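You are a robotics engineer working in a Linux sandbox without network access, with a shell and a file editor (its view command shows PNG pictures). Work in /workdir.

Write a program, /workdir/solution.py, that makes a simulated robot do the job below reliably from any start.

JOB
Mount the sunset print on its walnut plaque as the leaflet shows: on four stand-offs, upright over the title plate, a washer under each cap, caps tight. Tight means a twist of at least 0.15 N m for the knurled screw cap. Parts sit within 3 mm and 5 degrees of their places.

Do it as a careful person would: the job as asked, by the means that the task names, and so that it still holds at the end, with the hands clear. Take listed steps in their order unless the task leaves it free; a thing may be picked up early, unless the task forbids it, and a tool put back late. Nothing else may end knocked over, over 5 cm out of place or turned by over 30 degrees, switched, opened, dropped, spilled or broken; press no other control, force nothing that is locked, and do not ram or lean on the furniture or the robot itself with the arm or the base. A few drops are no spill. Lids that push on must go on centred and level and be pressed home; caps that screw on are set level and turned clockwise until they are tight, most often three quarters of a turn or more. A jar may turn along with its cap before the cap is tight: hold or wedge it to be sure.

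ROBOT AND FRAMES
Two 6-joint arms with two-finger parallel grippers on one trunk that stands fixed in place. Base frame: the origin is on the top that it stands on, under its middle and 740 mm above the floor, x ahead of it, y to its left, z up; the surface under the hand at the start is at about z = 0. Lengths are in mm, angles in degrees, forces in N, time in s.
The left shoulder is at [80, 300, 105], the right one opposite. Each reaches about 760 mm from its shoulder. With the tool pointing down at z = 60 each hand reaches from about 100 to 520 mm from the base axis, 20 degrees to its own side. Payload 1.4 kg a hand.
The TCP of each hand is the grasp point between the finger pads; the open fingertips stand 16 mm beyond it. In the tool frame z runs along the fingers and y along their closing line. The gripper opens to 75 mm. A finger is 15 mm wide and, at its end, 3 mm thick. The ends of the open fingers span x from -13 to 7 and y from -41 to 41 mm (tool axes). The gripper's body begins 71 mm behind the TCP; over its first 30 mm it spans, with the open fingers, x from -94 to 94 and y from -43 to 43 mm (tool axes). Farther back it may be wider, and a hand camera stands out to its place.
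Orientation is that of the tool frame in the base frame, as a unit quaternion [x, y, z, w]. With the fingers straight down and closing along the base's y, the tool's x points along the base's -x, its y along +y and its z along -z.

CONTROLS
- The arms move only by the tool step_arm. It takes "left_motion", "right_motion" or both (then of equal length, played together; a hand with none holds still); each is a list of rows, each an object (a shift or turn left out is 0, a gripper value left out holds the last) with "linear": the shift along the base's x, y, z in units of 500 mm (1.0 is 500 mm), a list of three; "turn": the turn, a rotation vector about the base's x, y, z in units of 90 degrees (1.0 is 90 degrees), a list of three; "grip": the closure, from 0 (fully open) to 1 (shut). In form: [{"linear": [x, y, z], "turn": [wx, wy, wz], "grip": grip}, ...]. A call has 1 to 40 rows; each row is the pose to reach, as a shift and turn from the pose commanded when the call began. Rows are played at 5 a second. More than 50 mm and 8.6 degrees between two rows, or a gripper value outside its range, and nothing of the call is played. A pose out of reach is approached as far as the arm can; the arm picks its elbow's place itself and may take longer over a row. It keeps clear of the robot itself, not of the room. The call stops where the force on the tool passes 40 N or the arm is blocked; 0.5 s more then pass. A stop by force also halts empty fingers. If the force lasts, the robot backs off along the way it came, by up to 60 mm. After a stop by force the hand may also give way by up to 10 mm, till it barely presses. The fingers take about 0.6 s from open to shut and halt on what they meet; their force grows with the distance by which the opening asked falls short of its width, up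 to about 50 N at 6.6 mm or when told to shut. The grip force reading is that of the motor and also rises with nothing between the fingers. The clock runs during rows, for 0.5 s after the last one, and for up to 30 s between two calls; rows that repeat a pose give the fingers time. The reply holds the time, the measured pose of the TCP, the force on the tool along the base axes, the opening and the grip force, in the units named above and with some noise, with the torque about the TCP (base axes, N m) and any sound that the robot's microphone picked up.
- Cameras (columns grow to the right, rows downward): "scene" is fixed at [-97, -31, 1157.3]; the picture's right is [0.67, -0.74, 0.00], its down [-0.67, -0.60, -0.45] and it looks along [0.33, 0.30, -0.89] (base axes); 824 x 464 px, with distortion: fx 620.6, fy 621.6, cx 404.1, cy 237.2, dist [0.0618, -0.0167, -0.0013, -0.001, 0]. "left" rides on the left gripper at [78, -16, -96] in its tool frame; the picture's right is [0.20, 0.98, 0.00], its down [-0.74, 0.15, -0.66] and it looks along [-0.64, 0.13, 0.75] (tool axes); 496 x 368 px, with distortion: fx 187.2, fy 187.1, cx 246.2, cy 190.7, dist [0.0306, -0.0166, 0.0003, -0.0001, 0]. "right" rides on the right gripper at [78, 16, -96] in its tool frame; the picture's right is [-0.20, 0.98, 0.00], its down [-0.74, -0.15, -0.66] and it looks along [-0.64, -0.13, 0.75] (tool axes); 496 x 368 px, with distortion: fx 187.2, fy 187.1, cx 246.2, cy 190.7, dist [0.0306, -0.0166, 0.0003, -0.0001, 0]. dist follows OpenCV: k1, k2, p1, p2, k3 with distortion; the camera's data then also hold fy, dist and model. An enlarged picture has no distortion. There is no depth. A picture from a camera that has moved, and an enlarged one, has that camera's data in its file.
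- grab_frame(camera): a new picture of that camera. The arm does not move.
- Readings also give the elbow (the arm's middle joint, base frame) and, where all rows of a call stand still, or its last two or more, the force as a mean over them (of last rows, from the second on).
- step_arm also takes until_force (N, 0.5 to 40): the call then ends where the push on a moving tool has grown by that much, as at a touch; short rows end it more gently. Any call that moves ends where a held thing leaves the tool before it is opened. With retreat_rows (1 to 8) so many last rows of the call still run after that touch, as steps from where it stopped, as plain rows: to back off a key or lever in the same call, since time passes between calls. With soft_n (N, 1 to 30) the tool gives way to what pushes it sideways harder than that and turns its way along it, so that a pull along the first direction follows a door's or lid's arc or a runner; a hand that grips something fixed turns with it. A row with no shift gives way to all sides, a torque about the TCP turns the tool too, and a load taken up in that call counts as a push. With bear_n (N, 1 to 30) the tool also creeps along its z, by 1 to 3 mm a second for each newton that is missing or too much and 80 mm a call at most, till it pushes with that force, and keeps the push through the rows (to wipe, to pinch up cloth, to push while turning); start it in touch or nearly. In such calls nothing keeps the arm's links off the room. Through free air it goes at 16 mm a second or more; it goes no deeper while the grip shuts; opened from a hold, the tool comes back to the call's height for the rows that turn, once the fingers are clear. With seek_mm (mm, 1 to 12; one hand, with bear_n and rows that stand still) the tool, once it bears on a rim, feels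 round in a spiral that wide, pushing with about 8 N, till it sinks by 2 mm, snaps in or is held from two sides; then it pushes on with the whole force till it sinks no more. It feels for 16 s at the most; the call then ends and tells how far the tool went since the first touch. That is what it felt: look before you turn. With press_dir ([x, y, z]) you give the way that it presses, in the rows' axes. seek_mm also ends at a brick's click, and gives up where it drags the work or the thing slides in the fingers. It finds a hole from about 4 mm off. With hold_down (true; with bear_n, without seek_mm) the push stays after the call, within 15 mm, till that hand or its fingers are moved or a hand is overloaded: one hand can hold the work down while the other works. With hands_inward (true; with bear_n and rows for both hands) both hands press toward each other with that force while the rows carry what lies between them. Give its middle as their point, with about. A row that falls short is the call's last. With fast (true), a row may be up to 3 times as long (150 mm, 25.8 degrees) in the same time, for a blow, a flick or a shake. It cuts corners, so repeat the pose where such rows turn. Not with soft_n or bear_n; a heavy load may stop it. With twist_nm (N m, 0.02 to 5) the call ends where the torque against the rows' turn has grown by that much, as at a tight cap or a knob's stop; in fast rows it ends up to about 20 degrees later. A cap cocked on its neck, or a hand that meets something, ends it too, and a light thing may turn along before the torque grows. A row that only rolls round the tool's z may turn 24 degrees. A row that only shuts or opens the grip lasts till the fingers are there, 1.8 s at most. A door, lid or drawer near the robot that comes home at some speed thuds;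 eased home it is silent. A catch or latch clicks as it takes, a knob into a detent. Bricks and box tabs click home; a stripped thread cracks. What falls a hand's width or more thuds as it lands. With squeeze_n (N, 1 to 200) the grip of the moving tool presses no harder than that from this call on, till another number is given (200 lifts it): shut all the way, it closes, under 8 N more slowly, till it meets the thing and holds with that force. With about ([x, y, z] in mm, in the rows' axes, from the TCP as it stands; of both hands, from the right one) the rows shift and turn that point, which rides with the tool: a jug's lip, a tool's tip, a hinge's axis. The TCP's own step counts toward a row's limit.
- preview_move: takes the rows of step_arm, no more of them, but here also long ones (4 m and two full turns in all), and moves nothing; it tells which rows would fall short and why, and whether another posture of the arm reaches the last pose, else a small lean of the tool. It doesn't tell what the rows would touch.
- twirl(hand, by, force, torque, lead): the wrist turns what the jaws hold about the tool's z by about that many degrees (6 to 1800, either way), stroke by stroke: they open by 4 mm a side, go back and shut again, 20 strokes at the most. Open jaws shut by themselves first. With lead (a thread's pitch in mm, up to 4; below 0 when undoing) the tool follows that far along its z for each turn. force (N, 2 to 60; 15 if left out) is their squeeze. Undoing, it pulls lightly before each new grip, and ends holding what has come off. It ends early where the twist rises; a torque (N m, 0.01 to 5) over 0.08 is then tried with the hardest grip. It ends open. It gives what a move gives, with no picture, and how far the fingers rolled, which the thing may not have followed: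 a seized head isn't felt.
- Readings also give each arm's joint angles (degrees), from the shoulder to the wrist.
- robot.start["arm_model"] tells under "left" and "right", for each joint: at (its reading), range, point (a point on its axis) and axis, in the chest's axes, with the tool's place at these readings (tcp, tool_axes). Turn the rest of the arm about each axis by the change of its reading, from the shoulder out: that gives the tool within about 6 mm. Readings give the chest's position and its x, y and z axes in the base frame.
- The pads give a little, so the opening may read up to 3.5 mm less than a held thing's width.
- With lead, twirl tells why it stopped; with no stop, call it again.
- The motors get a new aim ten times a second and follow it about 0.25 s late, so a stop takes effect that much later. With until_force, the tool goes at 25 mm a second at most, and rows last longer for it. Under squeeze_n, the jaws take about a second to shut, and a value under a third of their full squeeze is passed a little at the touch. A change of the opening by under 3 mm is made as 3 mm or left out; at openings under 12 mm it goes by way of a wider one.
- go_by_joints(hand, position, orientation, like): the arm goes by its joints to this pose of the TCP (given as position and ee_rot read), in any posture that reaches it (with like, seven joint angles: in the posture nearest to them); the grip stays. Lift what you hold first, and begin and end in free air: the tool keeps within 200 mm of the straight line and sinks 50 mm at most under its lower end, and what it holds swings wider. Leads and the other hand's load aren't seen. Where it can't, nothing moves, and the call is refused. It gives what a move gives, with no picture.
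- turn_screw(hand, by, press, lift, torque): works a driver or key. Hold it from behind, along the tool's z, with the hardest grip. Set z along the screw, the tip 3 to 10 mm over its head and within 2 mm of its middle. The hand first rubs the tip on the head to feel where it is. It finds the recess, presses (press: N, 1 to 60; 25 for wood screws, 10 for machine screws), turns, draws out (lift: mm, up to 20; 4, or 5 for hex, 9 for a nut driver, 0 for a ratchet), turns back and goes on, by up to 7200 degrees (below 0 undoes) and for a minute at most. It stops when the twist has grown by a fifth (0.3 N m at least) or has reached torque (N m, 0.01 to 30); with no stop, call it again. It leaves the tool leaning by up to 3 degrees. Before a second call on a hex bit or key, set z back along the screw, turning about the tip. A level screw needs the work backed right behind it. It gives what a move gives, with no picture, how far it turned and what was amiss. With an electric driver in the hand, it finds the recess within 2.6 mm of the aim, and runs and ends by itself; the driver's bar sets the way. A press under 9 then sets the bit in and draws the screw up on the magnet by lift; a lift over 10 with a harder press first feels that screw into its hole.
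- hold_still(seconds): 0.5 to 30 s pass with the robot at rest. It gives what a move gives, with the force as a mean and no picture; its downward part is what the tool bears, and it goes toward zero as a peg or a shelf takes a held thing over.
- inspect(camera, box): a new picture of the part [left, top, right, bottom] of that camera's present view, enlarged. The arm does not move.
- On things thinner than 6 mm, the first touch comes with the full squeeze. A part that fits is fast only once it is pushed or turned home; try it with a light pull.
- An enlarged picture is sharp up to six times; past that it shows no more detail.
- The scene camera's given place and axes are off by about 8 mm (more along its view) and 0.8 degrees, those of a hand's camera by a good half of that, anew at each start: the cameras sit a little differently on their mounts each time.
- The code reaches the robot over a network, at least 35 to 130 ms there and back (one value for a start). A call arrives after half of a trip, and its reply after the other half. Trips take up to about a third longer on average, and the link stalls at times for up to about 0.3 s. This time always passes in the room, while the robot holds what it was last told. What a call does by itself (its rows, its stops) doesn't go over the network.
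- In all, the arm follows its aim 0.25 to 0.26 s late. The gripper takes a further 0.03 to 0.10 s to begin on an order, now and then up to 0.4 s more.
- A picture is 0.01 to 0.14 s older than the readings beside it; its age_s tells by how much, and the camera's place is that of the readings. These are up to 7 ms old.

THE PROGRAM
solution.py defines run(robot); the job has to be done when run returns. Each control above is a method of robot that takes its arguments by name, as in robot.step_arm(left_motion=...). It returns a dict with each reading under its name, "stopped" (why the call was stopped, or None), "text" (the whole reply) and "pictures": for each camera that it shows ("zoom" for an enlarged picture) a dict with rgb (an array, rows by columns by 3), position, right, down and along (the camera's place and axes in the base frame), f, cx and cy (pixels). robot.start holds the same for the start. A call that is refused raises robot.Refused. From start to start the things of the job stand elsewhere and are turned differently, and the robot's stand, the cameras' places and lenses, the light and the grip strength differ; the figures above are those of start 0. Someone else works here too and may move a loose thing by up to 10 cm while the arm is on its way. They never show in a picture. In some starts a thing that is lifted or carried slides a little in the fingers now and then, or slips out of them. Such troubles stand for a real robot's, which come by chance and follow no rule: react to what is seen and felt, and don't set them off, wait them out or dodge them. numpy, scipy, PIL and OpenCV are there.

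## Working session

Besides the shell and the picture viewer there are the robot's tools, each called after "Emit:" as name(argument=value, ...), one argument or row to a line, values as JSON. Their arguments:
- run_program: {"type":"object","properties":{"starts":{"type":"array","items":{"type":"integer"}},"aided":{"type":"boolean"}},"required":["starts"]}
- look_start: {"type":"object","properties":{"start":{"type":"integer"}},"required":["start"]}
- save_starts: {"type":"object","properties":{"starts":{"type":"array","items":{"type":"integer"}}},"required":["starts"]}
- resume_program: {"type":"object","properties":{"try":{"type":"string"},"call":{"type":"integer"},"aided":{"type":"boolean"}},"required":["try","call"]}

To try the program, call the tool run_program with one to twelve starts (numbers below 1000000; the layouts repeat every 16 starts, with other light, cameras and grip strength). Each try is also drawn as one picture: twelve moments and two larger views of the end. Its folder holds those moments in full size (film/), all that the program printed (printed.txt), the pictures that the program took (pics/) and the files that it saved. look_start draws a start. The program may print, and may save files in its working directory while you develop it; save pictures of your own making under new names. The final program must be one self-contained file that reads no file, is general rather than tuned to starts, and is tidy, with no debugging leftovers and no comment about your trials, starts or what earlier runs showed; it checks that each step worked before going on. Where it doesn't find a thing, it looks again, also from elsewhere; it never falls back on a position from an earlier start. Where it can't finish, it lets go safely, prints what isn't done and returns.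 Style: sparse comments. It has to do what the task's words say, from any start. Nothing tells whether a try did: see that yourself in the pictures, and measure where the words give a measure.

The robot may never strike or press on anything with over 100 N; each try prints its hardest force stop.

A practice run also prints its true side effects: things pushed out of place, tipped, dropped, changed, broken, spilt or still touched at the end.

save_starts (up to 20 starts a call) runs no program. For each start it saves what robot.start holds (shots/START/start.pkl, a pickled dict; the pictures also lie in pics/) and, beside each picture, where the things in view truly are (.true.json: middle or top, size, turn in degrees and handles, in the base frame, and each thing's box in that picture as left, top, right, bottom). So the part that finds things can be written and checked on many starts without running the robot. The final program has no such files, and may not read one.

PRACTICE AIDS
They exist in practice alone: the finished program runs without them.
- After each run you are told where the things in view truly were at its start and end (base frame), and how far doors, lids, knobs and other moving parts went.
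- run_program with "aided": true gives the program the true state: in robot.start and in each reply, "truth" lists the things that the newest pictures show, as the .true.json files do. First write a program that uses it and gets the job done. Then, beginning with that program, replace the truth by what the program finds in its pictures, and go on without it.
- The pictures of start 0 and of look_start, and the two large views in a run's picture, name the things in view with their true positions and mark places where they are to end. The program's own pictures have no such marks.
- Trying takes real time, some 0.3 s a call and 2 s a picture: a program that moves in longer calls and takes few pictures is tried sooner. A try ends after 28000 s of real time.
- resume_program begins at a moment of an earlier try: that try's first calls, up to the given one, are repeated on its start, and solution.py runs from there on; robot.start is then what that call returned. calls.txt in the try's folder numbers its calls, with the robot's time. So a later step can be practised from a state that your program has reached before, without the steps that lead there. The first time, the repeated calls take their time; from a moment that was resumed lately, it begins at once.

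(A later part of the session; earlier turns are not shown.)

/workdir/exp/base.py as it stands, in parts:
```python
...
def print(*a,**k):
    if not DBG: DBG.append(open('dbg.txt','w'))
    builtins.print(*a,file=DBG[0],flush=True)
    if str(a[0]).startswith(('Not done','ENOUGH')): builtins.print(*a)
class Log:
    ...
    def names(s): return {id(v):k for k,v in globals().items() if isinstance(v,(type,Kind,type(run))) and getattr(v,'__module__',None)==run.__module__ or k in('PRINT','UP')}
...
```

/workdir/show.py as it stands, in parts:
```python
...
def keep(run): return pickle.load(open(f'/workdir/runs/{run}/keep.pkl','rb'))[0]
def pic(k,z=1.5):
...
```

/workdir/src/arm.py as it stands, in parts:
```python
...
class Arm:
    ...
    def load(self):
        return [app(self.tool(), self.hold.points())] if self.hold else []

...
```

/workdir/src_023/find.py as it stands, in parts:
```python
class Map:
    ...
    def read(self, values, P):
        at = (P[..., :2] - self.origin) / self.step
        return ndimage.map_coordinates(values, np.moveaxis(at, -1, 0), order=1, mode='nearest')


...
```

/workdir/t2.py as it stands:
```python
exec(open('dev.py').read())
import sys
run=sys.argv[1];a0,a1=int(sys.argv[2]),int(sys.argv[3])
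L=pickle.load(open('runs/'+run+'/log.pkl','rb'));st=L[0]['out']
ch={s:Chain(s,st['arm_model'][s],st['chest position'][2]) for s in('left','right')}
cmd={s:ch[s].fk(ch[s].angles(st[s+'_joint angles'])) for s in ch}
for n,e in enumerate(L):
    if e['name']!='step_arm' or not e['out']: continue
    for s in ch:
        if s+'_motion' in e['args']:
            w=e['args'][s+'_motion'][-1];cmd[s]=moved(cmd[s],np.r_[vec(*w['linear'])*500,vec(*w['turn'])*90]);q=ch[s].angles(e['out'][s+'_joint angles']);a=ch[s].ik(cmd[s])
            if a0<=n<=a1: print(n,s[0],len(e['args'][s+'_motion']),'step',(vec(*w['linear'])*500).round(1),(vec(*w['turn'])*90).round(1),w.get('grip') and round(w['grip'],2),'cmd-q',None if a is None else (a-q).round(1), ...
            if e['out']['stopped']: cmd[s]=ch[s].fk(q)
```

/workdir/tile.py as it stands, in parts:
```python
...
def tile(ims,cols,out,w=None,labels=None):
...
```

View /workdir/v/a.png

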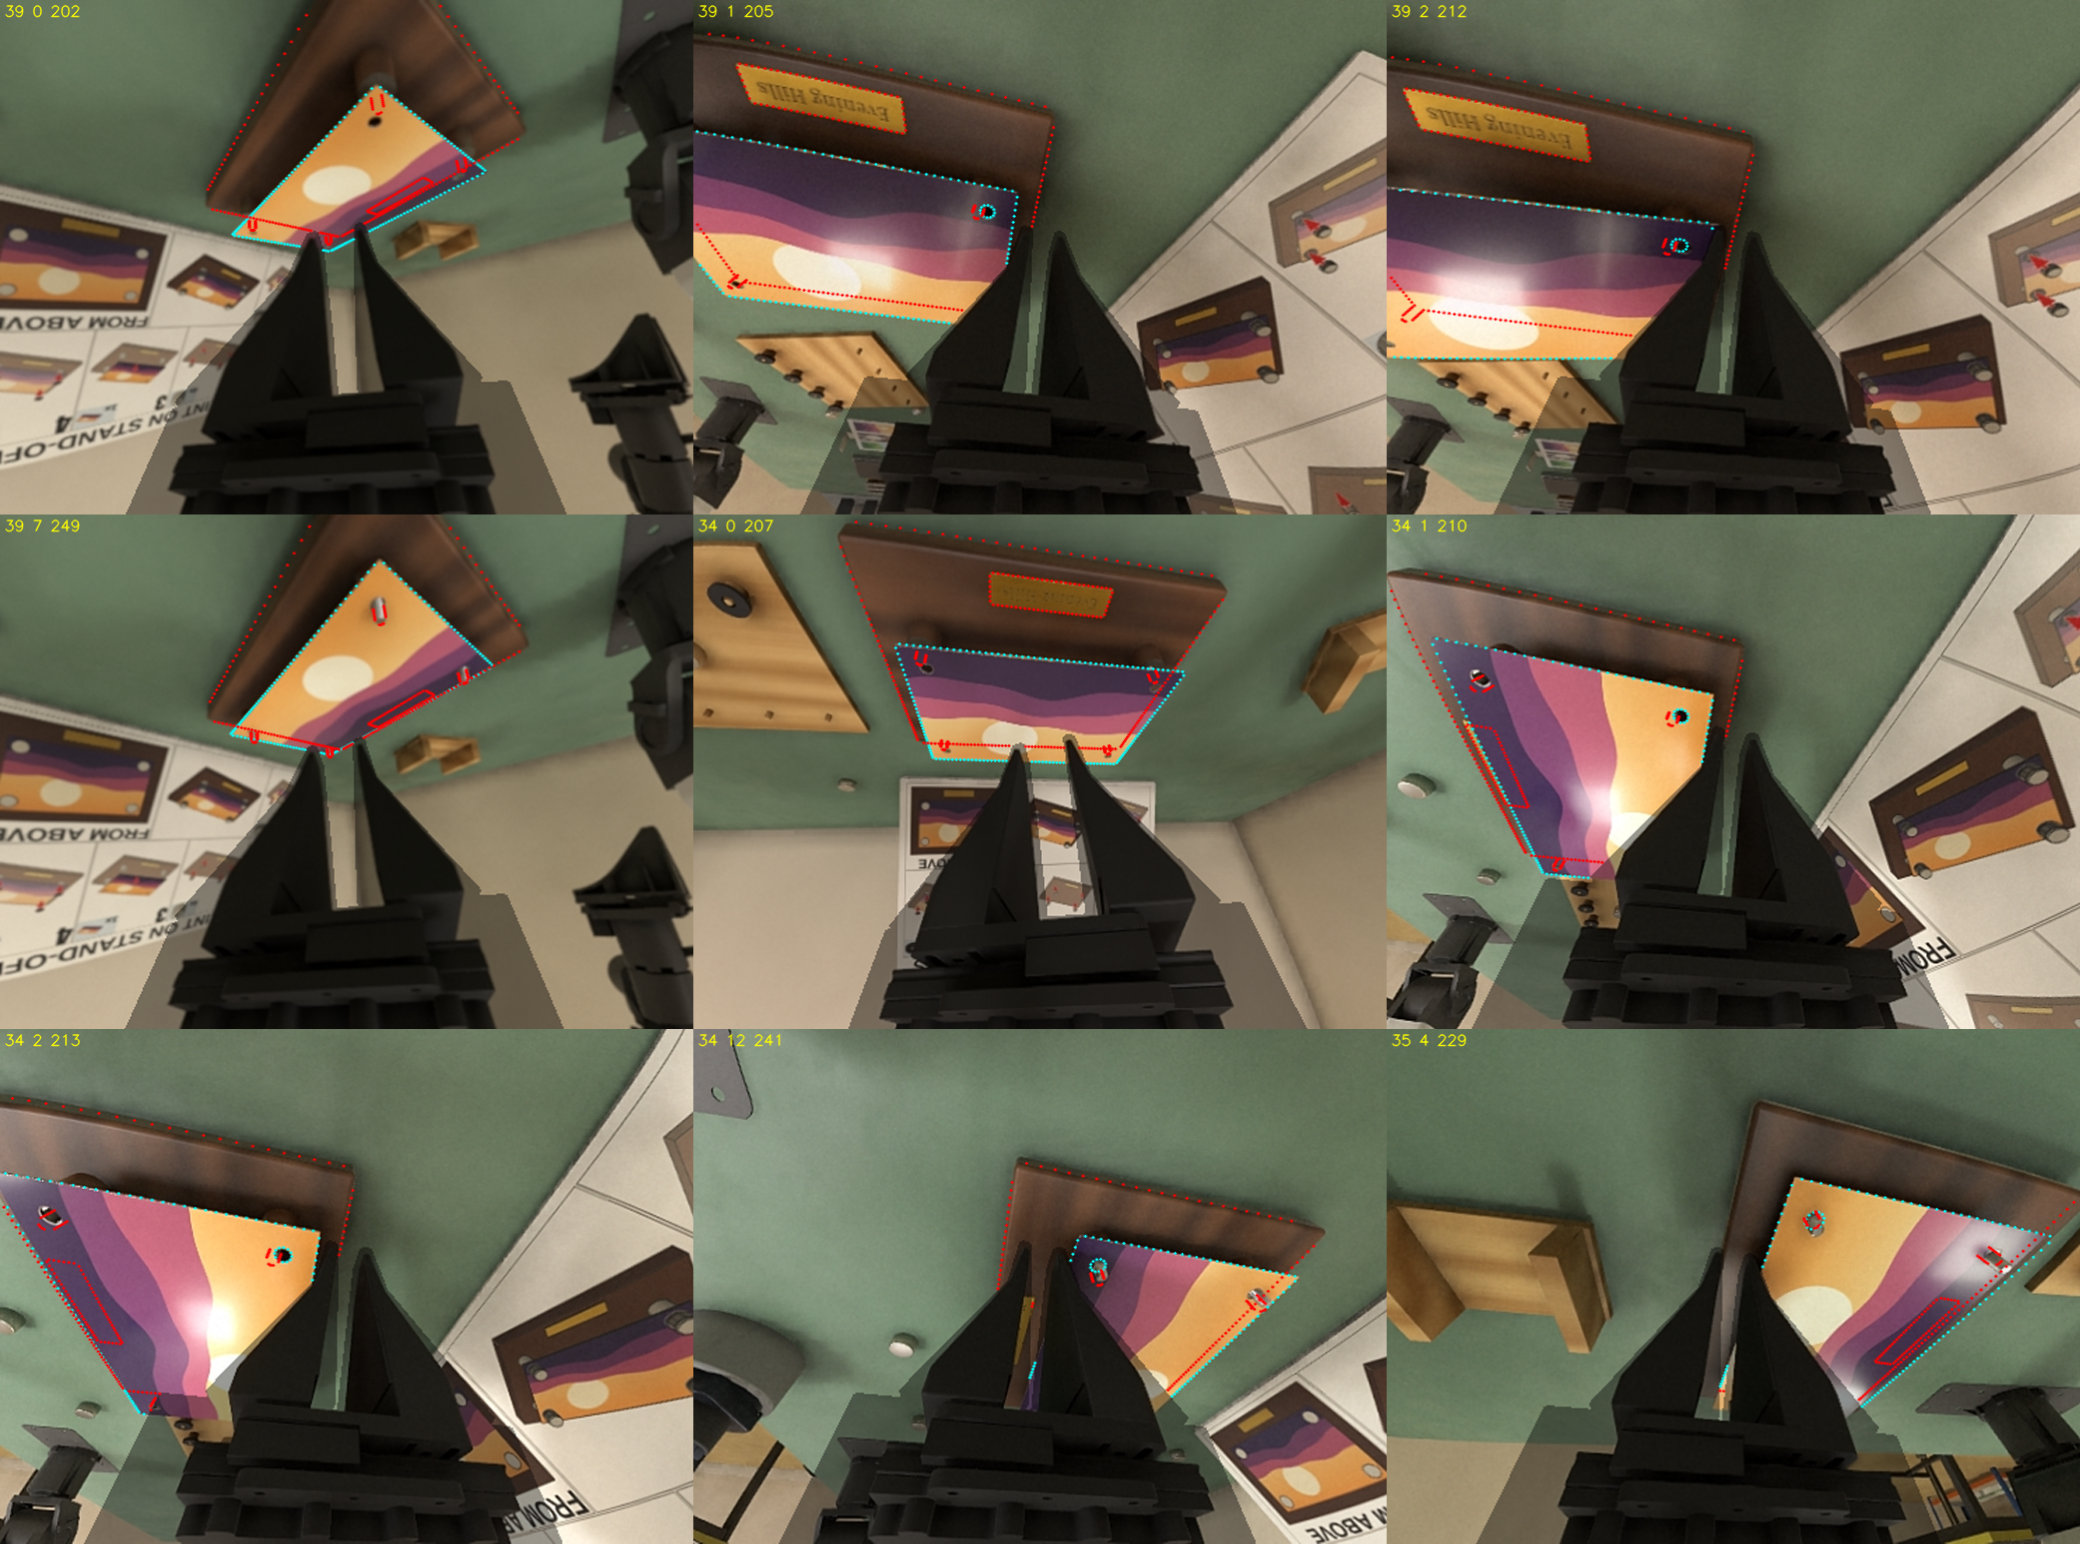

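```bash
cd /workdir && sed -n '/== Caps/,$p' runs/024_start42/dbg.txt | grep -v "^    held\|^    miss" | cut -c1-175 | head -150
```

```text
== Caps call 400 cpu 41 real 13.3
pick cap left [459.84 256.53   5.6 ] 0.3 of 4
  seen cap 0.90 [ 1.86 -1.43 -1.6 ] [-0.01  0.03  1.  ]
  shut 20.7 [-0.62  0.7  -0.65 -0.07  0.23  0.01] [ 1.6 -1.5  5.4]
seat 1 75 -1.7
    plaque (np.float64(1.0), 234) [-0.14  0.14  0.  ] [ 0.55 -0.49 -0.01 -0.17 -0.27  0.07]
    plaque (np.float64(0.97), 221) [-0.03 -0.13  0.  ] [ 0.52 -0.19  0.16 -0.24 -0.27  0.09]
    plaque (np.float64(0.95), 218) [0.09 0.17 0.  ] [ 0.46 -0.46  0.09 -0.31 -0.24  0.04]
    plaque (np.float64(0.96), 205) [-0.21  0.06  0.  ] [ 0.66 -0.53  0.13 -0.27 -0.27 -0.01]
  dip 3.9 [ 0.48 -0.5   3.88] [-0.08  1.35  0.23 -0.09  0.66  0.4 ] [-1.  -1.3  4. ]
tighten 1 left 0.0 [460] 21
    plaque (np.float64(0.95), 264) [0.02 0.08 0.  ] [ 0.26 -0.46  0.04  0.01 -0.35  0.15]
  check 0.88 70 z 52.1 [-0.23  0.49 -0.53 -0.66 -0.79 -0.01]
    plaque (np.float64(0.91), 230) [0.08 0.06 0.  ] [ 0.18 -0.51 -0.18  0.   -0.38  0.12]
  check 0.95 76 z 52.8 [-0.32  0.23  0.15 -2.63 -0.37  0.1 ]
  stroke False False w 20.7 turned 200 of 0 [-0.13 -0.84  0.89  0.45 -0.67  1.05] [ 3.2 -0.3  0.4] [0.08 0.01 0.05] [-0.61  0.15  0.08]
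  stroke False False w 20.7 turned 199 of 200 [-0.42 -0.8   0.96  0.44 -0.47  1.36] [2.  0.6 1.3] [-0.09 -0.13  0.06] [-0.34  0.29  0.17]
  stroke False False w 20.7 turned 199 of 399 [-0.3  -0.99  1.01  0.38 -0.23  1.33] [ 1.7 -0.3  1.5] [ 0.02 -0.1   0.03] [-0.39  0.03 -0.18]
  stroke False False w 20.7 turned 199 of 598 [-0.18 -0.82  0.99  0.3  -0.49  1.58] [2.7 0.3 2. ] [-0.04  0.01  0.07] [-0.69  0.53  0.55]
    plaque (np.float64(0.92), 230) [-0.15  0.2   0.  ] [ 0.26 -0.43  0.11 -0.   -0.39  0.07]
  check 0.93 74 z 50.7 [-0.2   0.11  0.22 -2.73  0.06 -0.09]
  stroke False False w 20.7 turned 200 of 798 [-0.24 -0.52  0.82  0.54 -0.5   0.95] [ 2.7 -0.6  1.2] [-0.06 -0.06  0.03] [-0.23 -0.02  0.54]
  stroke True False w 20.7 turned 200 of 998 [-0.36 -0.65  0.95  0.36 -0.56  1.13] [2.1 0.  2.4] [-0.06 -0.18  0.03] [-0.25  0.38  0.75]
  stroke True False w 20.4 turned 200 of 1197 [-0.34 -0.88  1.09  0.22 -0.66  1.16] [1.2 0.  1. ] [ 0.03 -0.17  0.04] [-0.36  0.66  0.65]
  ! 481 step_arm stopped in row 8 (left hand): the torque grew by the amount asked; the commanded pose is now the measured one []
  stroke True True w 20.4 turned 35 of 1397 [0. 0. 0. 0. 0. 0.] [0.1 2.2 1.4] [ 0.   -0.07 -0.22] [-0.35  0.29  0.47]
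   twist 2 0.1 0.07
   twist 4 1.1 0.18
   twist 6 2.9 0.24
   twist 8 4.8 0.25
   twist 10 6.6 0.28
   twist 12 8.4 0.31
   twist 14 10.3 0.33
   twist 16 12.0 0.34
   twist 18 13.8 0.39
    plaque (np.float64(0.93), 217) [-0.25  0.08  0.  ] [ 0.54 -0.12 -0.27 -0.01 -0.22  0.16]
  check 0.91 73 z 48.6 [-0.26  0.31 -0.38 -2.73 -0.44 -0.07]
pick cap left [207.67  92.63   6.01] 0.5 of 3
  seen cap 0.89 [ 0.69 -1.03  0.18] [ 0.   -0.02  1.  ]
  shut 20.7 [-0.23  0.31 -0.86 -0.1  -0.01  1.58] [-0.7  0.5  4.4]
seat 0 330 -0.7
    plaque (np.float64(0.97), 329) [-0.1  0.1  0. ] [ 0.4  -0.3  -0.72 -0.37 -0.33  0.09]
    plaque (np.float64(0.94), 237) [-0.03  0.2   0.  ] [ 0.47 -0.62 -0.71 -0.28 -0.29  0.1 ]
    plaque (np.float64(0.97), 227) [ 0.27 -0.05  0.  ] [ 0.24 -0.38 -0.91 -0.31 -0.26  0.17]
    plaque (np.float64(0.98), 227) [-0.13  0.11  0.  ] [ 0.33 -0.53 -0.69 -0.29 -0.27  0.13]
    plaque (np.float64(0.97), 206) [-0.47  0.09  0.  ] [ 0.49 -0.65 -0.76 -0.26 -0.28  0.1 ]
  dip 4.3 [-0.14  0.37  4.25] [ 0.04  0.84  0.68 -0.38 -0.46  2.25] [-1.9 -2.1  3.3]
tighten 0 left 0.0 [500] 21
    plaque (np.float64(0.99), 230) [ 0.13 -0.16  0.  ] [-0.19  0.36 -0.5  -0.59 -0.35  0.03]
  check 0.94 75 z 52.1 [-0.71  0.24 -0.55 -0.86 -0.79 -0.1 ]
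    plaque (np.float64(0.97), 191) [ 0.03 -0.05  0.  ] [-0.11  0.46  0.5  -0.53 -0.52  0.06]
  check 0.87 54 z 52.1 [-0.66  0.27 -0.49 -0.86 -0.78  0.04]
SETBACK the fingers missed the cap ['step', 'check', 'stroke']
tighten 0 left 0.0 [500] 21
    plaque (np.float64(0.97), 222) [ 0.14 -0.31  0.  ] [-0.33  0.82 -0.08 -0.51 -0.52  0.03]
  check 0.94 75 z 52.2 [-0.68  0.27 -0.38 -0.74 -0.99 -0.04]
    plaque (np.float64(0.95), 187) [-0.05  0.13  0.  ] [-0.28  0.35  0.51 -0.55 -0.56 -0.05]
  check 0.92 55 z 52.2 [-0.63  0.54 -0.4  -0.87 -0.74  0.02]
SETBACK the fingers missed the cap ['step', 'check', 'stroke']
tighten 0 left 0.0 [500] 21
    plaque (np.float64(0.97), 225) [ 0.16 -0.22  0.  ] [-0.4   0.74  0.01 -0.52 -0.49  0.01]
  check 0.94 75 z 52.1 [-0.29  0.18 -0.5  -0.69 -0.73 -0.12]
    plaque (np.float64(0.98), 193) [-0.05  0.24  0.  ] [-0.17  0.38  0.67 -0.52 -0.59  0.06]
  check 0.90 56 z 52.3 [-0.71  0.29 -0.33 -0.78 -0.78  0.04]
SETBACK the fingers missed the cap ['step', 'check', 'stroke']
tighten 0 left 0.0 [500] 21
    plaque (np.float64(0.98), 228) [-0.11 -0.09  0.  ] [-0.26  0.35  0.3  -0.47 -0.48 -0.05]
  check 0.93 74 z 52.6 [-0.66  0.45  0.   -0.66 -0.8  -0.1 ]
    plaque (np.float64(0.93), 180) [ 0.1  -0.21  0.  ] [-0.27  0.72 -0.25 -0.35 -0.45  0.01]
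  check 0.90 69 z 52.9 [-0.54  0.8   0.27 -0.27 -1.02 -0.07]
  stroke False False w 20.7 turned 198 of 0 [-0.36 -1.64  1.52 -0.72 -0.72  3.13] [1.5 1.3 1.5] [ 0.08 -0.15  0.07] [0.38 0.39 0.79]
  stroke False False w 20.7 turned 198 of 198 [-0.32 -1.5   1.4  -0.74 -0.76  3.11] [2.8 2.9 1.6] [-0.02  0.01  0.07] [-0.49  1.11  0.75]
  stroke False False w 20.7 turned 197 of 395 [-0.37 -1.31  1.28 -0.54 -0.82  3.61] [1.9 3.1 0.8] [ 0.03 -0.15  0.04] [-0.49  1.03  0.94]
  stroke False False w 20.7 turned 197 of 592 [-0.13 -1.38  1.34 -0.62 -0.08  3.61] [1.9 1.3 1.9] [-0.02 -0.13  0.08] [-0.3   1.01  1.25]
    plaque (np.float64(0.96), 181) [0.32 0.26 0.  ] [-0.34 -0.42 -0.22 -0.55 -0.42  0.18]
  check 0.91 73 z 50.5 [-0.7  -0.16 -0.01  0.33 -1.74  0.08]
  stroke False False w 20.4 turned 198 of 790 [-0.17 -1.5   1.51 -0.99 -0.6   3.41] [1.3 2.4 1.7] [ 0.03 -0.15  0.07] [ 0.17 -0.29  1.25]
  stroke True False w 20.7 turned 198 of 988 [-0.37 -1.62  1.41 -0.81  0.18  3.11] [2.2 2.1 0.4] [ 0.   -0.07  0.1 ] [-1.2   1.57  0.4 ]
  stroke True False w 20.4 turned 197 of 1185 [-0.36 -1.77  1.55 -0.92 -0.61  3.31] [1.5 1.9 1.1] [ 0.18 -0.16  0.05] [-0.48  0.27 -0.  ]
  ! 680 step_arm stopped in row 11 (left hand): the torque grew by the amount asked; the commanded pose is now the measured one []
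  stroke True True w 20.4 turned 53 of 1383 [0. 0. 0. 0. 0. 0.] [0.3 0.3 0. ] [-0.01 -0.14 -0.16] [-0.57 -0.39  0.75]
   twist 2 -0.1 0.10
   twist 4 0.2 0.36
   twist 6 1.5 0.36
   twist 8 3.1 0.42
    plaque (np.float64(0.97), 191) [0.21 0.   0.  ] [-0.22  0.09 -0.21 -0.51 -0.42  0.24]
  check 0.94 75 z 48.7 [-0.6  -0.13 -0.34  0.31 -1.71  0.02]
pick cap left [118.76 110.11   6.95] 0.9 of 2
  seen cap 0.99 [ 1.27  0.27 -0.3 ] [-0.01  0.    1.  ]
  shut 20.7 [ 0.32 -0.42 -0.45  0.15  0.05  1.72] [1.  0.8 5.1]
seat 2 75 -0.3
    plaque (np.float64(0.96), 296) [-0.1   0.33  0.  ] [ 0.69 -0.63  0.51  0.08 -0.11 -0.1 ]
    plaque (np.float64(0.98), 272) [-0.12 -0.24  0.  ] [ 0.59 -0.22  0.45  0.03 -0.1  -0.02]
    plaque (np.float64(0.97), 270) [0.07 0.16 0.  ] [ 0.59 -0.33  0.4   0.03 -0.1  -0.05]
    plaque (np.float64(0.95), 249) [-0.08 -0.21  0.  ] [ 0.64 -0.23  0.55  0.02 -0.08 -0.06]
  dip 3.9 [0.79 0.01 3.94] [-0.11  1.74  0.05 -0.33  0.52  2.68] [-1.4 -0.2  4. ]
tighten 2 left 0.0 [470] 21
    plaque (np.float64(0.96), 147) [-0.16  0.08  0.  ] [ 0.84 -0.31  0.59 -0.04 -0.05 -0.09]
  check 0.96 77 z 52.7 [-0.03  0.26  0.11  0.74  1.42  0.05]
    plaque (np.float64(0.97), 76) [-0.14  0.07  0.  ] [ 0.98 -0.45  0.61 -0.07 -0.05 -0.06]
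  check 0.91 73 z 52.8 [ 0.07  0.18  0.19 -2.18 -1.65 -0.1 ]
  stroke False False w 20.7 turned 197 of 0 [-0.44 -1.89  1.41 -0.77 -0.43  3.33] [2.3 0.  1.4] [ 0.02 -0.04  0.04] [-0.69  0.29 -1.03]
  stroke False False w 20.7 turned 197 of 197 [-0.34 -1.71  1.31 -0.83 -0.58  3.36] [ 1.2 -0.7  0.2] [-0.01 -0.19  0.07] [-0.3  -0.09  0.23]
  stroke False False w 20.4 turned 198 of 395 [-0.32 -1.7   1.11 -0.63 -0.46  3.16] [ 3.7 -0.9  1.9] [0.14 0.12 0.07] [-0.41 -0.62 -0.69]
  stroke False False w 20.7 turned 197 of 592 [-0.35 -1.78  1.39 -0.97 -0.58  3.46] [ 0.7  0.5 -0.2] [ 0.05 -0.18  0.06] [-0.64 -0.01  0.2 ]
    plaque (np.float64(0.97), 76) [-0.28 -0.1   0.  ] [ 0.6   0.23  0.51 -0.03 -0.02 -0.07]
  check 0.89 71 z 50.4 [ 0.13  0.29 -0.1  -2.04 -1.95 -0.18]
  stroke False False w 20.4 turned 197 of 790 [-0.33 -1.83  1.31 -0.6  -0.53  3.5 ] [3. 0. 2.] [ 0.04 -0.03  0.06] [-0.1  -0.69 -0.95]
  stroke True False w 20.4 turned 197 of 987 [-0.41 -1.63  1.29 -0.65 -0.46  3.43] [ 2.2 -0.4  1.4] [ 0.01 -0.22  0.07] [0.42 0.18 0.54]
  stroke True False w 20.7 turned 197 of 1184 [-0.48 -1.55  1.35 -0.68 -0.46  3.33] [2.9 0.7 2. ] [-0.11  0.08  0.04] [0.9  1.37 1.37]
  ! 793 step_arm stopped in row 10 (left hand): the torque grew by the amount asked; the commanded pose is now the measured one []
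  stroke True True w 20.4 turned 44 of 1382 [0. 0. 0. 0. 0. 0.] [1.  0.3 0.3] [ 0.08  0.17 -0.23] [ 0.23 -0.17  0.35]
   twist 2 0.3 0.13
   twist 4 1.1 0.26
   twist 6 3.2 0.31
   twist 8 4.8 0.30
   twist 10 6.8 0.36
   twist 12 8.6 0.32
   twist 14 10.4 0.37
    plaque (np.float64(0.9), 84) [-0.05  0.03  0.  ] [ 0.23  0.01  0.73 -0.02 -0.07 -0.09]
  check 0.91 73 z 48.4 [-0.    0.48 -0.62 -2.22 -1.48  0.09]
pick cap left [497.13 322.18   5.27] 1.5 of 1
  seen cap 0.93 [ 0.48 -0.91  0.57] [ 0.01 -0.02  1.  ]
  shut 20.4 [ 1.31  0.54 -0.05  0.04 -0.19  1.06] [-5.9 -1.3 -0.2]
seat 3 315 -1.3
    plaque (np.float64(1.0), 270) [0.13 0.01 0.  ] [-0.35 -0.02 -0.49 -0.19  0.17 -0.08]
    plaque (np.float64(1.0), 233) [ 0.16 -0.01  0.  ] [-0.48 -0.06 -0.5  -0.17  0.18 -0.04]
    plaque (np.float64(0.96), 211) [-0.06  0.09  0.  ] [-0.44 -0.11 -0.42 -0.2   0.18 -0.03]
  dip 4.0 [-0.17 -0.16  3.97] [ 0.5   1.24  0.49 -0.08 -0.58  1.96] [-0.7 -2.3  3.1]
tighten 3 left 0.0 [500] 21
    plaque (np.float64(0.9), 194) [ 0.13 -0.02  0.  ] [-0.52  0.14 -0.39 -0.37 -0.18 -0.2 ]
  check 0.84 67 z 51.8 [-0.74  0.64 -0.75 -0.57  0.54 -0.03]
    plaque (np.float64(0.97), 69) [-0.06 -0.17  0.  ] [-0.17  0.38 -0.27 -0.35 -0.22 -0.12]
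  check 0.97 78 z 52.1 [-0.5   0.33 -0.5   0.34 -2.1  -0.05]
  stroke False False w 20.7 turned 198 of 0 [-0.27 -1.68  1.16 -0.78 -0.66  2.53] [2.8 0.8 0.7] [ 0.1  -0.1   0.08] [ 0.56 -0.47  1.27]
  stroke False False w 20.4 turned 199 of 198 [ 0.01 -1.45  0.66 -0.3  -0.03  2.7 ] [3.5 0.9 0.8] [ 0.08 -0.11  0.07] [ 0.63 -0.65  0.62]
  stroke False False w 20.7 turned 198 of 397 [-0.12 -1.58  0.77 -0.38  0.14  2.8 ] [ 3.2  1.1 -0.5] [ 0.05 -0.09  0.04] [ 0.24 -0.01  0.26]
  stroke False False w 20.4 turned 198 of 595 [-0.3  -1.57  0.94 -0.61 -0.65  2.6 ] [2.6 1.9 0.2] [ 0.07 -0.09  0.07] [-0.   -0.04  0.71]
    plaque (np.float64(0.96), 66) [-0.47  0.03  0.  ] [ 1.07  0.01 -0.27 -0.01 -0.07 -0.03]
  check 0.99 79 z 49.8 [ 0.98  0.08 -0.67  0.65 -1.51 -0.  ]
  stroke False False w 20.7 turned 199 of 793 [-0.09 -1.37  0.65 -0.09  0.25  2.36] [2.9 1.  0.8] [-0.08 -0.02  0.09] [ 0.69 -0.09  1.06]
  stroke True False w 20.7 turned 198 of 992 [-0.39 -1.69  1.09 -0.69 -0.46  2.43] [2.4 2.4 1.6] [-0.1   0.02  0.04] [0.37 0.12 0.53]
  stroke True False w 20.4 turned 198 of 1191 [-0.2  -1.69  0.86 -0.52  0.27  2.64] [4.4 1.8 0.9] [-0.05 -0.18  0.05] [ 0.01 -0.12 -0.14]
  ! 893 step_arm stopped in row 10 (left hand): the torque grew by the amount asked; the commanded pose is now the measured one []
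  stroke True True w 20.7 turned 51 of 1389 [0. 0. 0. 0. 0. 0.] [0.7 0.5 1.2] [ 0.01 -0.15 -0.2 ] [ 0.07 -0.07  1.09]
   twist 2 0.2 0.08
   twist 4 0.6 0.28
   twist 6 2.5 0.33
   twist 8 4.3 0.36
   twist 10 6.2 0.38
```

```bash
cd /workdir && tac runs/024_start45/dbg.txt | sed '/^seat/q' | tac | grep -v "^    held\|^    miss" | cut -c1-220 | head -50
```

```text
seat 2 150 -13.9
    plaque (np.float64(0.93), 136) [0.23 0.19 0.  ] [-0.44  0.15  0.3  -0.21 -0.18 -0.29]
    plaque (np.float64(0.95), 121) [ 0.14 -0.26  0.  ] [-0.8   0.53  0.6  -0.18 -0.2  -0.2 ]
    plaque (np.float64(0.94), 117) [-0.01 -0.04  0.  ] [-0.75  0.56  0.58 -0.2  -0.22 -0.2 ]
    plaque (np.float64(0.93), 91) [-0.08  0.05  0.  ] [-0.67  0.54  0.66 -0.18 -0.24 -0.21]
  dip 2.1 [-0.11 -0.06  1.92] [-0.27  1.79 -1.32  0.53  0.84  2.46] [-3.  -4.4  0.2]
    plaque (np.float64(0.94), 94) [ 0.04 -0.06  0.  ] [-0.65  0.56  0.83 -0.16 -0.27 -0.21]
  dip 3.0 [ 0.32 -0.5   2.7 ] [-0.25  2.03 -1.26  0.52  0.64  2.46] [-1.9 -2.8 -0.4]
tighten 2 right 12.0 [480] 17
    plaque (np.float64(0.9), 234) [0.36 0.12 0.  ] [-0.9   0.37  0.2  -0.15 -0.18 -0.3 ]
  check 0.96 77 z 52.2 [-0.45  0.35 -0.43  0.88  1.26 -0.07]
    plaque (np.float64(0.93), 114) [-0.31  0.11  0.  ] [-0.21  0.26  0.37 -0.12 -0.13 -0.35]
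  check 0.91 74 z 52.5 [-0.19 -0.12 -0.12 -0.2  -0.91 -0.07]
  stroke False False w 20.3 turned 158 of 0 [-0.23  1.54 -0.89  0.78 -0.62  3.04] [-4.7 -2.9 -0.4] [-0.12  0.04  0.07] [ 0.51 -0.68  1.7 ]
  stroke False False w 20.7 turned 158 of 158 [-0.17  0.99  0.02 -0.15 -0.62  2.9 ] [-5.7 -6.2  0.2] [ 0.16 -0.13  0.09] [-0.   -1.78  2.14]
  stroke False False w 20.9 turned 158 of 316 [-0.19  1.67 -1.22  1.07 -0.5   2.8 ] [-4.4 -3.8 -0.1] [0.   0.05 0.07] [ 1.11 -0.95  1.53]
  stroke False False w 20.5 turned 158 of 474 [-0.13  1.47 -0.75  0.84 -0.51  3.1 ] [-4.4 -4.5 -1. ] [-0.11  0.12  0.07] [ 2.08 -1.17  2.2 ]
    plaque (np.float64(0.93), 116) [-0.06  0.16  0.  ] [ 0.32 -0.18  0.88 -0.3   0.03 -0.16]
  check 0.90 73 z 51.3 [ 1.31 -0.24  0.36 -0.09 -1.09 -0.03]
  stroke False False w 20.5 turned 158 of 632 [-0.06  1.12  0.08  0.26 -0.22  2.94] [-4.7 -4.5 -0.7] [-0.09  0.02  0.05] [ 3.57 -1.86  2.67]
  stroke False False w 20.9 turned 158 of 791 [-0.11  1.14 -1.19  1.05 -0.59  2.72] [-5.8 -4.1 -1.7] [-0.03  0.05  0.08] [ 1.3  -1.77 -2.38]
  stroke True False w 20.5 turned 158 of 949 [-0.2   1.3  -0.66  0.44 -0.39  2.82] [-5.1 -4.6 -0.6] [ 0.14 -0.13  0.05] [ 0.57 -1.79  1.22]
  stroke True False w 20.1 turned 158 of 1108 [-0.16  1.57 -0.9   0.51 -0.61  3.03] [-4.4 -3.7 -0.7] [-0.02 -0.01  0.04] [ 0.04 -2.09  2.24]
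    plaque (np.float64(0.96), 121) [-0.35 -0.15  0.  ] [ 0.85  0.41  0.78 -0.16 -0.05 -0.08]
  check 0.93 74 z 49.1 [ 0.45 -0.37 -0.14  0.63 -1.02 -0.01]
  stroke True False w 20.5 turned 158 of 1266 [-0.03  1.45 -1.42  0.95 -0.77  3.07] [-4.4 -4.   0.2] [ 0.04 -0.09  0.09] [-0.07 -3.37 -1.68]
  ! 732 step_arm stopped in row 4 (right hand): the torque grew by the amount asked; the commanded pose is now the measured one []
  stroke True True w 20.7 turned 15 of 1424 [0. 0. 0. 0. 0. 0.] [0.  0.7 0.1] [ 0.03 -0.02 -0.27] [-0.56 -0.76  2.17]
   twist 2 0.2 0.06
   twist 4 0.6 0.32
   twist 6 2.5 0.33
   twist 8 5.1 0.29
   twist 10 7.1 0.26
   twist 12 9.4 0.23
   twist 14 11.5 0.13
   twist 16 13.7 0.14
   twist 18 15.6 0.13
   twist 20 16.8 0.23
  ! 752 step_arm stopped in row 3 (right hand): the torque grew by the amount asked; the commanded pose is now the measured one []
  stroke True True w 20.3 turned 6 of 1439 [0. 0. 0. 0. 0. 0.] [-1.9 -1.   0.7] [-0.01  0.03 -0.34] [-0.43  1.09  0.11]
   twist 2 -0.1 0.02
   twist 4 0.0 0.24
   twist 6 1.4 0.35
   twist 8 3.2 0.41
  ! 758 step_arm None ["right hand out of reach, approached as far as the arm can: row 1 (row 1: the arm can't take that pose from this posture; short by 0.0 mm and 3.0 degrees)"]
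SETBACK a pose is out of reach ['step', 'check', 'stroke', 'grip', 'play']
tighten 2 right 12.0 [490] 18
    plaque (np.float64(0.89), 163) [-0.08 -0.12  0.  ] [ 0.05  0.28  0.84 -0.06 -0.06  0.08]
  check 0.95 76 z 48.8 [ 0.46  0.03 -0.21  0.8   1.76 -0.06]
    plaque (np.float64(0.91), 125) [-0.18  0.01  0.  ] [ 0.25  0.25  0.82 -0.15 -0.06  0.12]
```

```bash
cd /workdir && sed -i "s/w=e\['args'\]\[s+'_motion'\]\[-1\];/w={'linear':[0,0,0],'turn':[0,0,0],**e['args'][s+'_motion'][-1]};/" t2.py && python3 t2.py 024_start45 750 775 | cut -c1-250; grep -n "reach" runs/024_start45/dbg.txt | cut -c1-250 | head -8; python3 - <<'E'
import pickle
for run in ('024_start42','024_start35','024_start37'):
    L=pickle.load(open(f'/workdir/runs/{run}/log.pkl','rb'))
    for n,e in enumerate(L):
        if e['tag']=='Caps' and e['name']=='step_arm' and e['args'].get('squeeze_n') in (35,200) and e['out']:
            s='left' if 'left_motion' in e['args'] else 'right'
            w=e['out'][s+'_width']
            if abs(w-20.6)>1: print(run,n,s,w,e['out'][s+'_grip_force'],e['args'].get('squeeze_n'),len(e['args'][s+'_motion']),L[n-1]['out'][s+'_width'] if s+'_width' in L[n-1]['out'] else None, 'next',[L[n+k]['out'].get(s+'_width') for k in (1,2)])
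E
```

```text
750 r 3 step [6.4 6.4 9.5] [ 1.6 -1.6  0. ] None cmd-q [ 0.3  1.6 -1.2 -0.6 -0.6  2.9] q [ 44.7  47.1  51.2  81.1  12.6 -76.4] F [-5.2, -5.1, -2.0] w 34.4 None 
751 r 5 step [0. 0. 0.] [0. 0. 0.] 1.0 cmd-q [ 0.3  1.6 -1.2 -0.8 -0.6  2.7] q [ 44.7  47.1  51.2  81.3  12.6 -76.2] F [-4.3, -5.1, 0.5] w 20.3 None 
752 r 30 step [-2.9 -3.9  0.4] [  -7.    -4.6 -159.7] None cmd-q [ -1.5   2.5  -3.    4.8 -23.7 153. ] q [ 44.4  46.1  53.1  78.6  12.3 -69.3] F [-1.9, -1.0, 0.7] w 20.3 stopped in row 3 (right hand): the torque grew by the amount asked; the commande
753 r 2 step [0. 0. 0.] [0. 0. 0.] 1.0 cmd-q [ 0.  -0.   0.  -0.1 -0.1  0.5] q [ 44.4  46.1  53.1  78.7  12.4 -69.8] F [-1.7, -1.0, 0.2] w 20.1 None 
754 r 4 step [ 2.6  1.8 -5.9] [-1.  -0.  -2.7] None cmd-q [ 0.   0.9 -0.2 -1.2 -0.8  3.2] q [ 44.5  46.9  51.6  79.8  12.3 -69.7] F [-4.6, -4.9, -0.4] w 20.1 None 
755 r 4 step [-3.2 -2.  18.4] [ 1.4 -1.5 -1.9] None cmd-q [ 0.  -2.5  1.8 -2.  -1.   5.1] q [ 44.6  46.6  52.   79.6  12.3 -69.5] F [5.3, 3.8, 0.4] w 20.1 None 
756 r 5 step [-0.2  0.  -0. ] [-0. -0. -2.] None cmd-q [ 0.  -2.5  1.8 -2.  -1.   5.7] q [ 44.6  46.5  52.2  79.2  12.1 -68.1] F [5.3, 4.7, -0.3] w 20.1 None 
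757 r 5 step [ 0.  -0.1 -0. ] [-0. -0. -2.] None cmd-q [ 0.1 -2.4  1.7 -2.  -1.1  6. ] q [ 44.5  46.3  52.5  78.7  12.  -66.4] F [5.8, 4.0, 1.7] w 20.3 None 
758 r 3 step [0. 0. 0.] [0. 0. 0.] 0.55 cmd-q [ 0.1 -2.6  1.9 -2.1 -1.1  6.1] q [ 44.5  46.5  52.3  78.8  12.  -66.5] F [0.6, 0.5, -1.0] w 34.4 None OOR
760 r 3 step [0. 0. 0.] [0. 0. 0.] 0.47 cmd-q [ 0.1 -2.6  1.9 -2.1 -1.1  6.1] q [ 44.5  46.5  52.3  78.8  12.  -66.5] F [-0.5, -0.1, 0.3] w 40.3 None 
761 r 7 step [-0.4 -0.3 46.4] [ 4.1 -4.2 -0. ] None cmd-q [ 0.1 -3.8  1.4 -2.5 -1.2  6.1] q [ 44.5  41.5  53.   79.3  12.1 -66.5] F [4.0, 4.3, 1.2] w 40.3 None 
762 r 7 step [ -0.2   3.3 -17.8] [-1.6  1.5 19.8] 0.55 cmd-q [-0.1 -1.   0.4 -1.1  0.8  5. ] q [ 44.6  42.8  50.8  83.5  12.8 -85.6] F [-3.3, -4.0, -1.8] w 34.4 None 
765 r 6 step [ -0.6  -0.4 -34. ] [-2.8  3.  -0. ] None cmd-q [ 0.  -0.9  1.  -1.8  0.6  5.6] q [ 44.5  46.9  50.7  83.6  13.1 -86.1] F [-2.6, -3.0, -0.8] w 34.4 None 
766 r 3 step [-1.1 -1.  -0.3] [-0.4  0.3 -1.8] None cmd-q [-0.1 -1.3  1.1 -1.8  0.5  7.2] q [ 44.6  47.3  50.6  83.6  13.1 -85.8] F [-3.0, -3.6, -0.5] w 34.4 None 
769 r 5 step [0. 0. 0.] [0. 0. 0.] 1.0 cmd-q [-0.1 -1.5  1.5 -2.2  0.5  7.2] q [ 44.6  47.5  50.2  84.   13.1 -85.8] F [-6.4, -4.8, 0.1] w 20.7 None 
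770 r 32 step [ 1.  -0.6 -1.3] [ -10.2   -4.9 -170.2] None cmd-q [ -1.6   5.8 -11.1   9.9 -24.8 173.5] q [ 44.5  46.5  52.   82.1  13.  -83.5] F [-1.5, 0.0, 0.1] w 20.7 stopped in row 3 (right hand): the torque grew by the amount asked; the commanded
771 r 2 step [0. 0. 0.] [0. 0. 0.] 1.0 cmd-q [ 0.  -0.  -0.   0.  -0.1  0.1] q [ 44.5  46.5  52.   82.1  13.1 -83.6] F [-1.5, -1.0, 0.3] w 20.7 None 
772 r 4 step [ 3.2  4.8 -8.9] [-0.2  0.2 -2.6] None cmd-q [ 0.1  0.9  0.2 -2.  -0.1  2.7] q [ 44.5  47.5  50.4  83.2  13.1 -83.4] F [-6.4, -5.6, 0.1] w 20.7 None 
773 r 4 step [-4.4 -3.5 18.9] [ 1.  -1.2 -1.9] None cmd-q [ 0.2 -2.1  1.5 -1.8 -0.3  4.2] q [ 44.5  46.8  51.4  82.5  13.1 -82.9] F [5.2, 5.4, 1.8] w 20.7 None 
774 r 5 step [ 0.5 -1.  -0.3] [-0.4 -0.3 -2. ] None cmd-q [ 0.1 -2.   1.5 -1.7 -0.7  4.5] q [ 44.6  46.6  51.7  81.9  13.  -81.1] F [3.7, 3.1, -0.1] w 20.7 None 
775 r 5 step [-0.1 -0.1 -0.4] [-0.1  0.  -2. ] None cmd-q [ 0.1 -2.   1.4 -1.5 -0.7  4.1] q [ 44.6  46.5  52.   81.2  12.9 -78.7] F [4.9, 3.6, 0.6] w 20.7 None 
343:  ! 758 step_arm None ["right hand out of reach, approached as far as the arm can: row 1 (row 1: the arm can't take that pose from this posture; short by 0.0 mm and 3.0 degrees)"]
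344:SETBACK a pose is out of reach ['step', 'check', 'stroke', 'grip', 'play']
374:SETBACK a pose is out of reach ['step', 'check', 'slide']
386:SETBACK a pose is out of reach ['step', 'check', 'slide']
398:SETBACK a pose is out of reach ['step', 'check', 'slide']
410:SETBACK a pose is out of reach ['step', 'check', 'slide']
422:SETBACK a pose is out of reach ['step', 'check', 'slide']
438:SETBACK a pose is out of reach ['step', 'check', 'slide']
024_start42 558 left 0.0 18.8 35 5 None next [34.0, None]
024_start42 584 left 0.0 20.5 35 5 33.7 next [34.0, None]
024_start42 606 left 0.0 14.5 35 5 None next [34.0, None]
024_start35 696 left 0.0 13.6 35 5 None next [34.0, None]
024_start35 720 left 0.0 9.1 35 5 33.6 next [34.0, None]
024_start37 469 left 0.0 5.0 35 5 None next [34.0, None]
```

```bash
cd /workdir && python3 t2.py 024_start42 548 560 | cut -c1-220;python3 t2.py 024_start42 622 632 | cut -c1-220; cat > t4.py <<'E'
exec(open('show.py').read().split("if __name__")[0])
ims=[];names=[]
for run,calls in (('024_start42',(557,581,605,627,628,629,630)),('024_start35',(695,717,718,719,741,742,743)),('024_start37',(468,))):
    for k in keep(run):
        if k['tag']=='check' and k['call'] in calls: ims.append(pic(k,1.));names.append(f"{run[-2:]} {k['call']}")
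print(names)
tile(ims,4,'v/a.png',1900,names)
E
python3 t4.py; python3 - <<'E'
import pickle
L=pickle.load(open(f'/workdir/runs/024_start42/log.pkl','rb'))
print(L[558]['out']['text']);print(L[558]['args'])
E
```

```text
550 l 5 step [  1.6  -6.5 -42.3] [-1.1  1.5 -2.3] None cmd-q [-0.1  2.3  1.9 -4.1  0.7  2.2] q [ 46.9  -2.4 118.2  63.7  -0.9 -89.8] F [-3.1, -0.5, 13.2] w 33.3 None 
551 l 3 step [-2.7  3.5 -0. ] [ 0. -0.  1.] None cmd-q [ 0.3  2.3  1.9 -4.1  0.9  1.9] q [ 47.4  -2.4 118.2  63.7  -1.1 -89.5] F [-2.0, -0.5, 12.7] w 33.3 None 
552 l 3 step [ 3.4 -2.8 -4.4] [-0.   0.  -1.4] None cmd-q [-0.3  2.8  2.2 -4.9  0.8  2.2] q [ 47.1  -2.3 118.3  63.5  -1.  -89.3] F [-3.8, -0.4, 15.9] w 33.3 None 
553 l 3 step [-1.9 -2.  -3.2] [-0.6  0.5 -0.4] None cmd-q [-0.3  3.6  2.3 -4.5  0.8  2.1] q [ 47.1  -2.7 118.6  63.1  -1.  -88.8] F [-3.9, 0.9, 17.9] w 33.3 None 
554 l 3 step [-0.8 -0.8 -0.8] [-0.1  0.1 -0.1] None cmd-q [-0.3  3.5  2.5 -4.5  0.8  2.2] q [ 47.1  -2.6 118.6  63.1  -1.  -88.8] F [-3.7, 0.4, 18.1] w 33.3 None 
555 l 3 step [-0. -0.  0.] [-0.  -0.  -0.1] None cmd-q [-0.3  3.5  2.5 -4.5  0.8  2.2] q [ 47.1  -2.6 118.6  63.1  -1.  -88.8] F [-5.7, 1.5, 17.6] w 33.3 None 
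558 l 5 step [0. 0. 0.] [0. 0. 0.] 1.0 cmd-q [-0.3  3.6  2.4 -4.   1.1  1.8] q [ 47.1  -2.7 118.7  62.6  -1.3 -88.4] F [-3.5, 0.3, 18.5] w 0.0 None 
559 l 5 step [ 6.   6.8 49.9] [ 1.3 -1.1  1.1] 0.55 cmd-q [-0.1  1.4 -2.   1.   0.7  1.4] q [ 46.9  -2.7 113.6  67.6  -0.9 -89. ] F [-2.8, -2.4, -1.8] w 34.0 None 
632 l 5 step [0. 0. 0.] [0. 0. 0.] 1.0 cmd-q [ 0.3  1.3 -1.  -1.5  0.5  2.5] q [ 47.2  -0.8 118.9  60.3  -0.7 -89.2] F [-1.6, -1.6, 0.2] w 20.7 None 
['42 557', '42 605', '35 695', '35 719', '37 468']
clock: 790.8
left_position: [271.4, 456.9, 76.0]
left_ee_rot: [0.925, -0.379, 0.015, -0.008]
left_wrist_force: [-3.5, 0.3, 18.5]
left_mean force: [-3.69, 0.24, 17.79]
left_ft_torque: [-0.01, 0.17, 0.02]
left_width: 0.0
left_grip_force: 18.8
left_joint angles: [-47.1, -2.7, 0.0, 118.7, 62.6, 88.7, 88.4]
left_elbow: [64.9, 306.2, 369.1]
right_position: [85.2, -545.0, 193.0]
right_ee_rot: [0.139, 0.984, -0.1, 0.048]
right_wrist_force: [0.1, 0.7, 0.2]
right_mean force: [0.16, 0.14, -0.05]
right_ft_torque: [0.0, -0.01, -0.02]
right_width: 0.0
right_grip_force: 37.6
right_joint angles: [-75.7, -11.0, 0.0, 99.0, 79.2, 89.4, -59.6]
right_elbow: [53.2, -270.1, 364.2]
left joints allow a turn about the tool's z of: [220.0, -20.0]
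chest position: [0.0, 0.0, 105.1]
chest axes: [[1.0, 0.0, 0.0002], [0.0, 1.0, 0.0003], [-0.0002, -0.0003, 1.0]]
{'left_motion': [{'linear': [0.0, 0.0, 0.0], 'turn': [0.0, 0.0, 0.0], 'grip': 1.0}, {'linear': [0.0, 0.0, 0.0], 'turn': [0.0, 0.0, 0.0], 'grip': 1.0}, {'linear': [0.0, 0.0, 0.0], 'turn': [0.0, 0.0, 0.0], 'grip': 1.0}, {'linear': [0.0, 0.0, 0.0], 'turn': [0.0, 0.0, 0.0], 'grip': 1.0}, {'linear': [0.0, 0.0, 0.0], 'turn': [0.0, 0.0, 0.0], 'grip': 1.0}], 'squeeze_n': 35}
```

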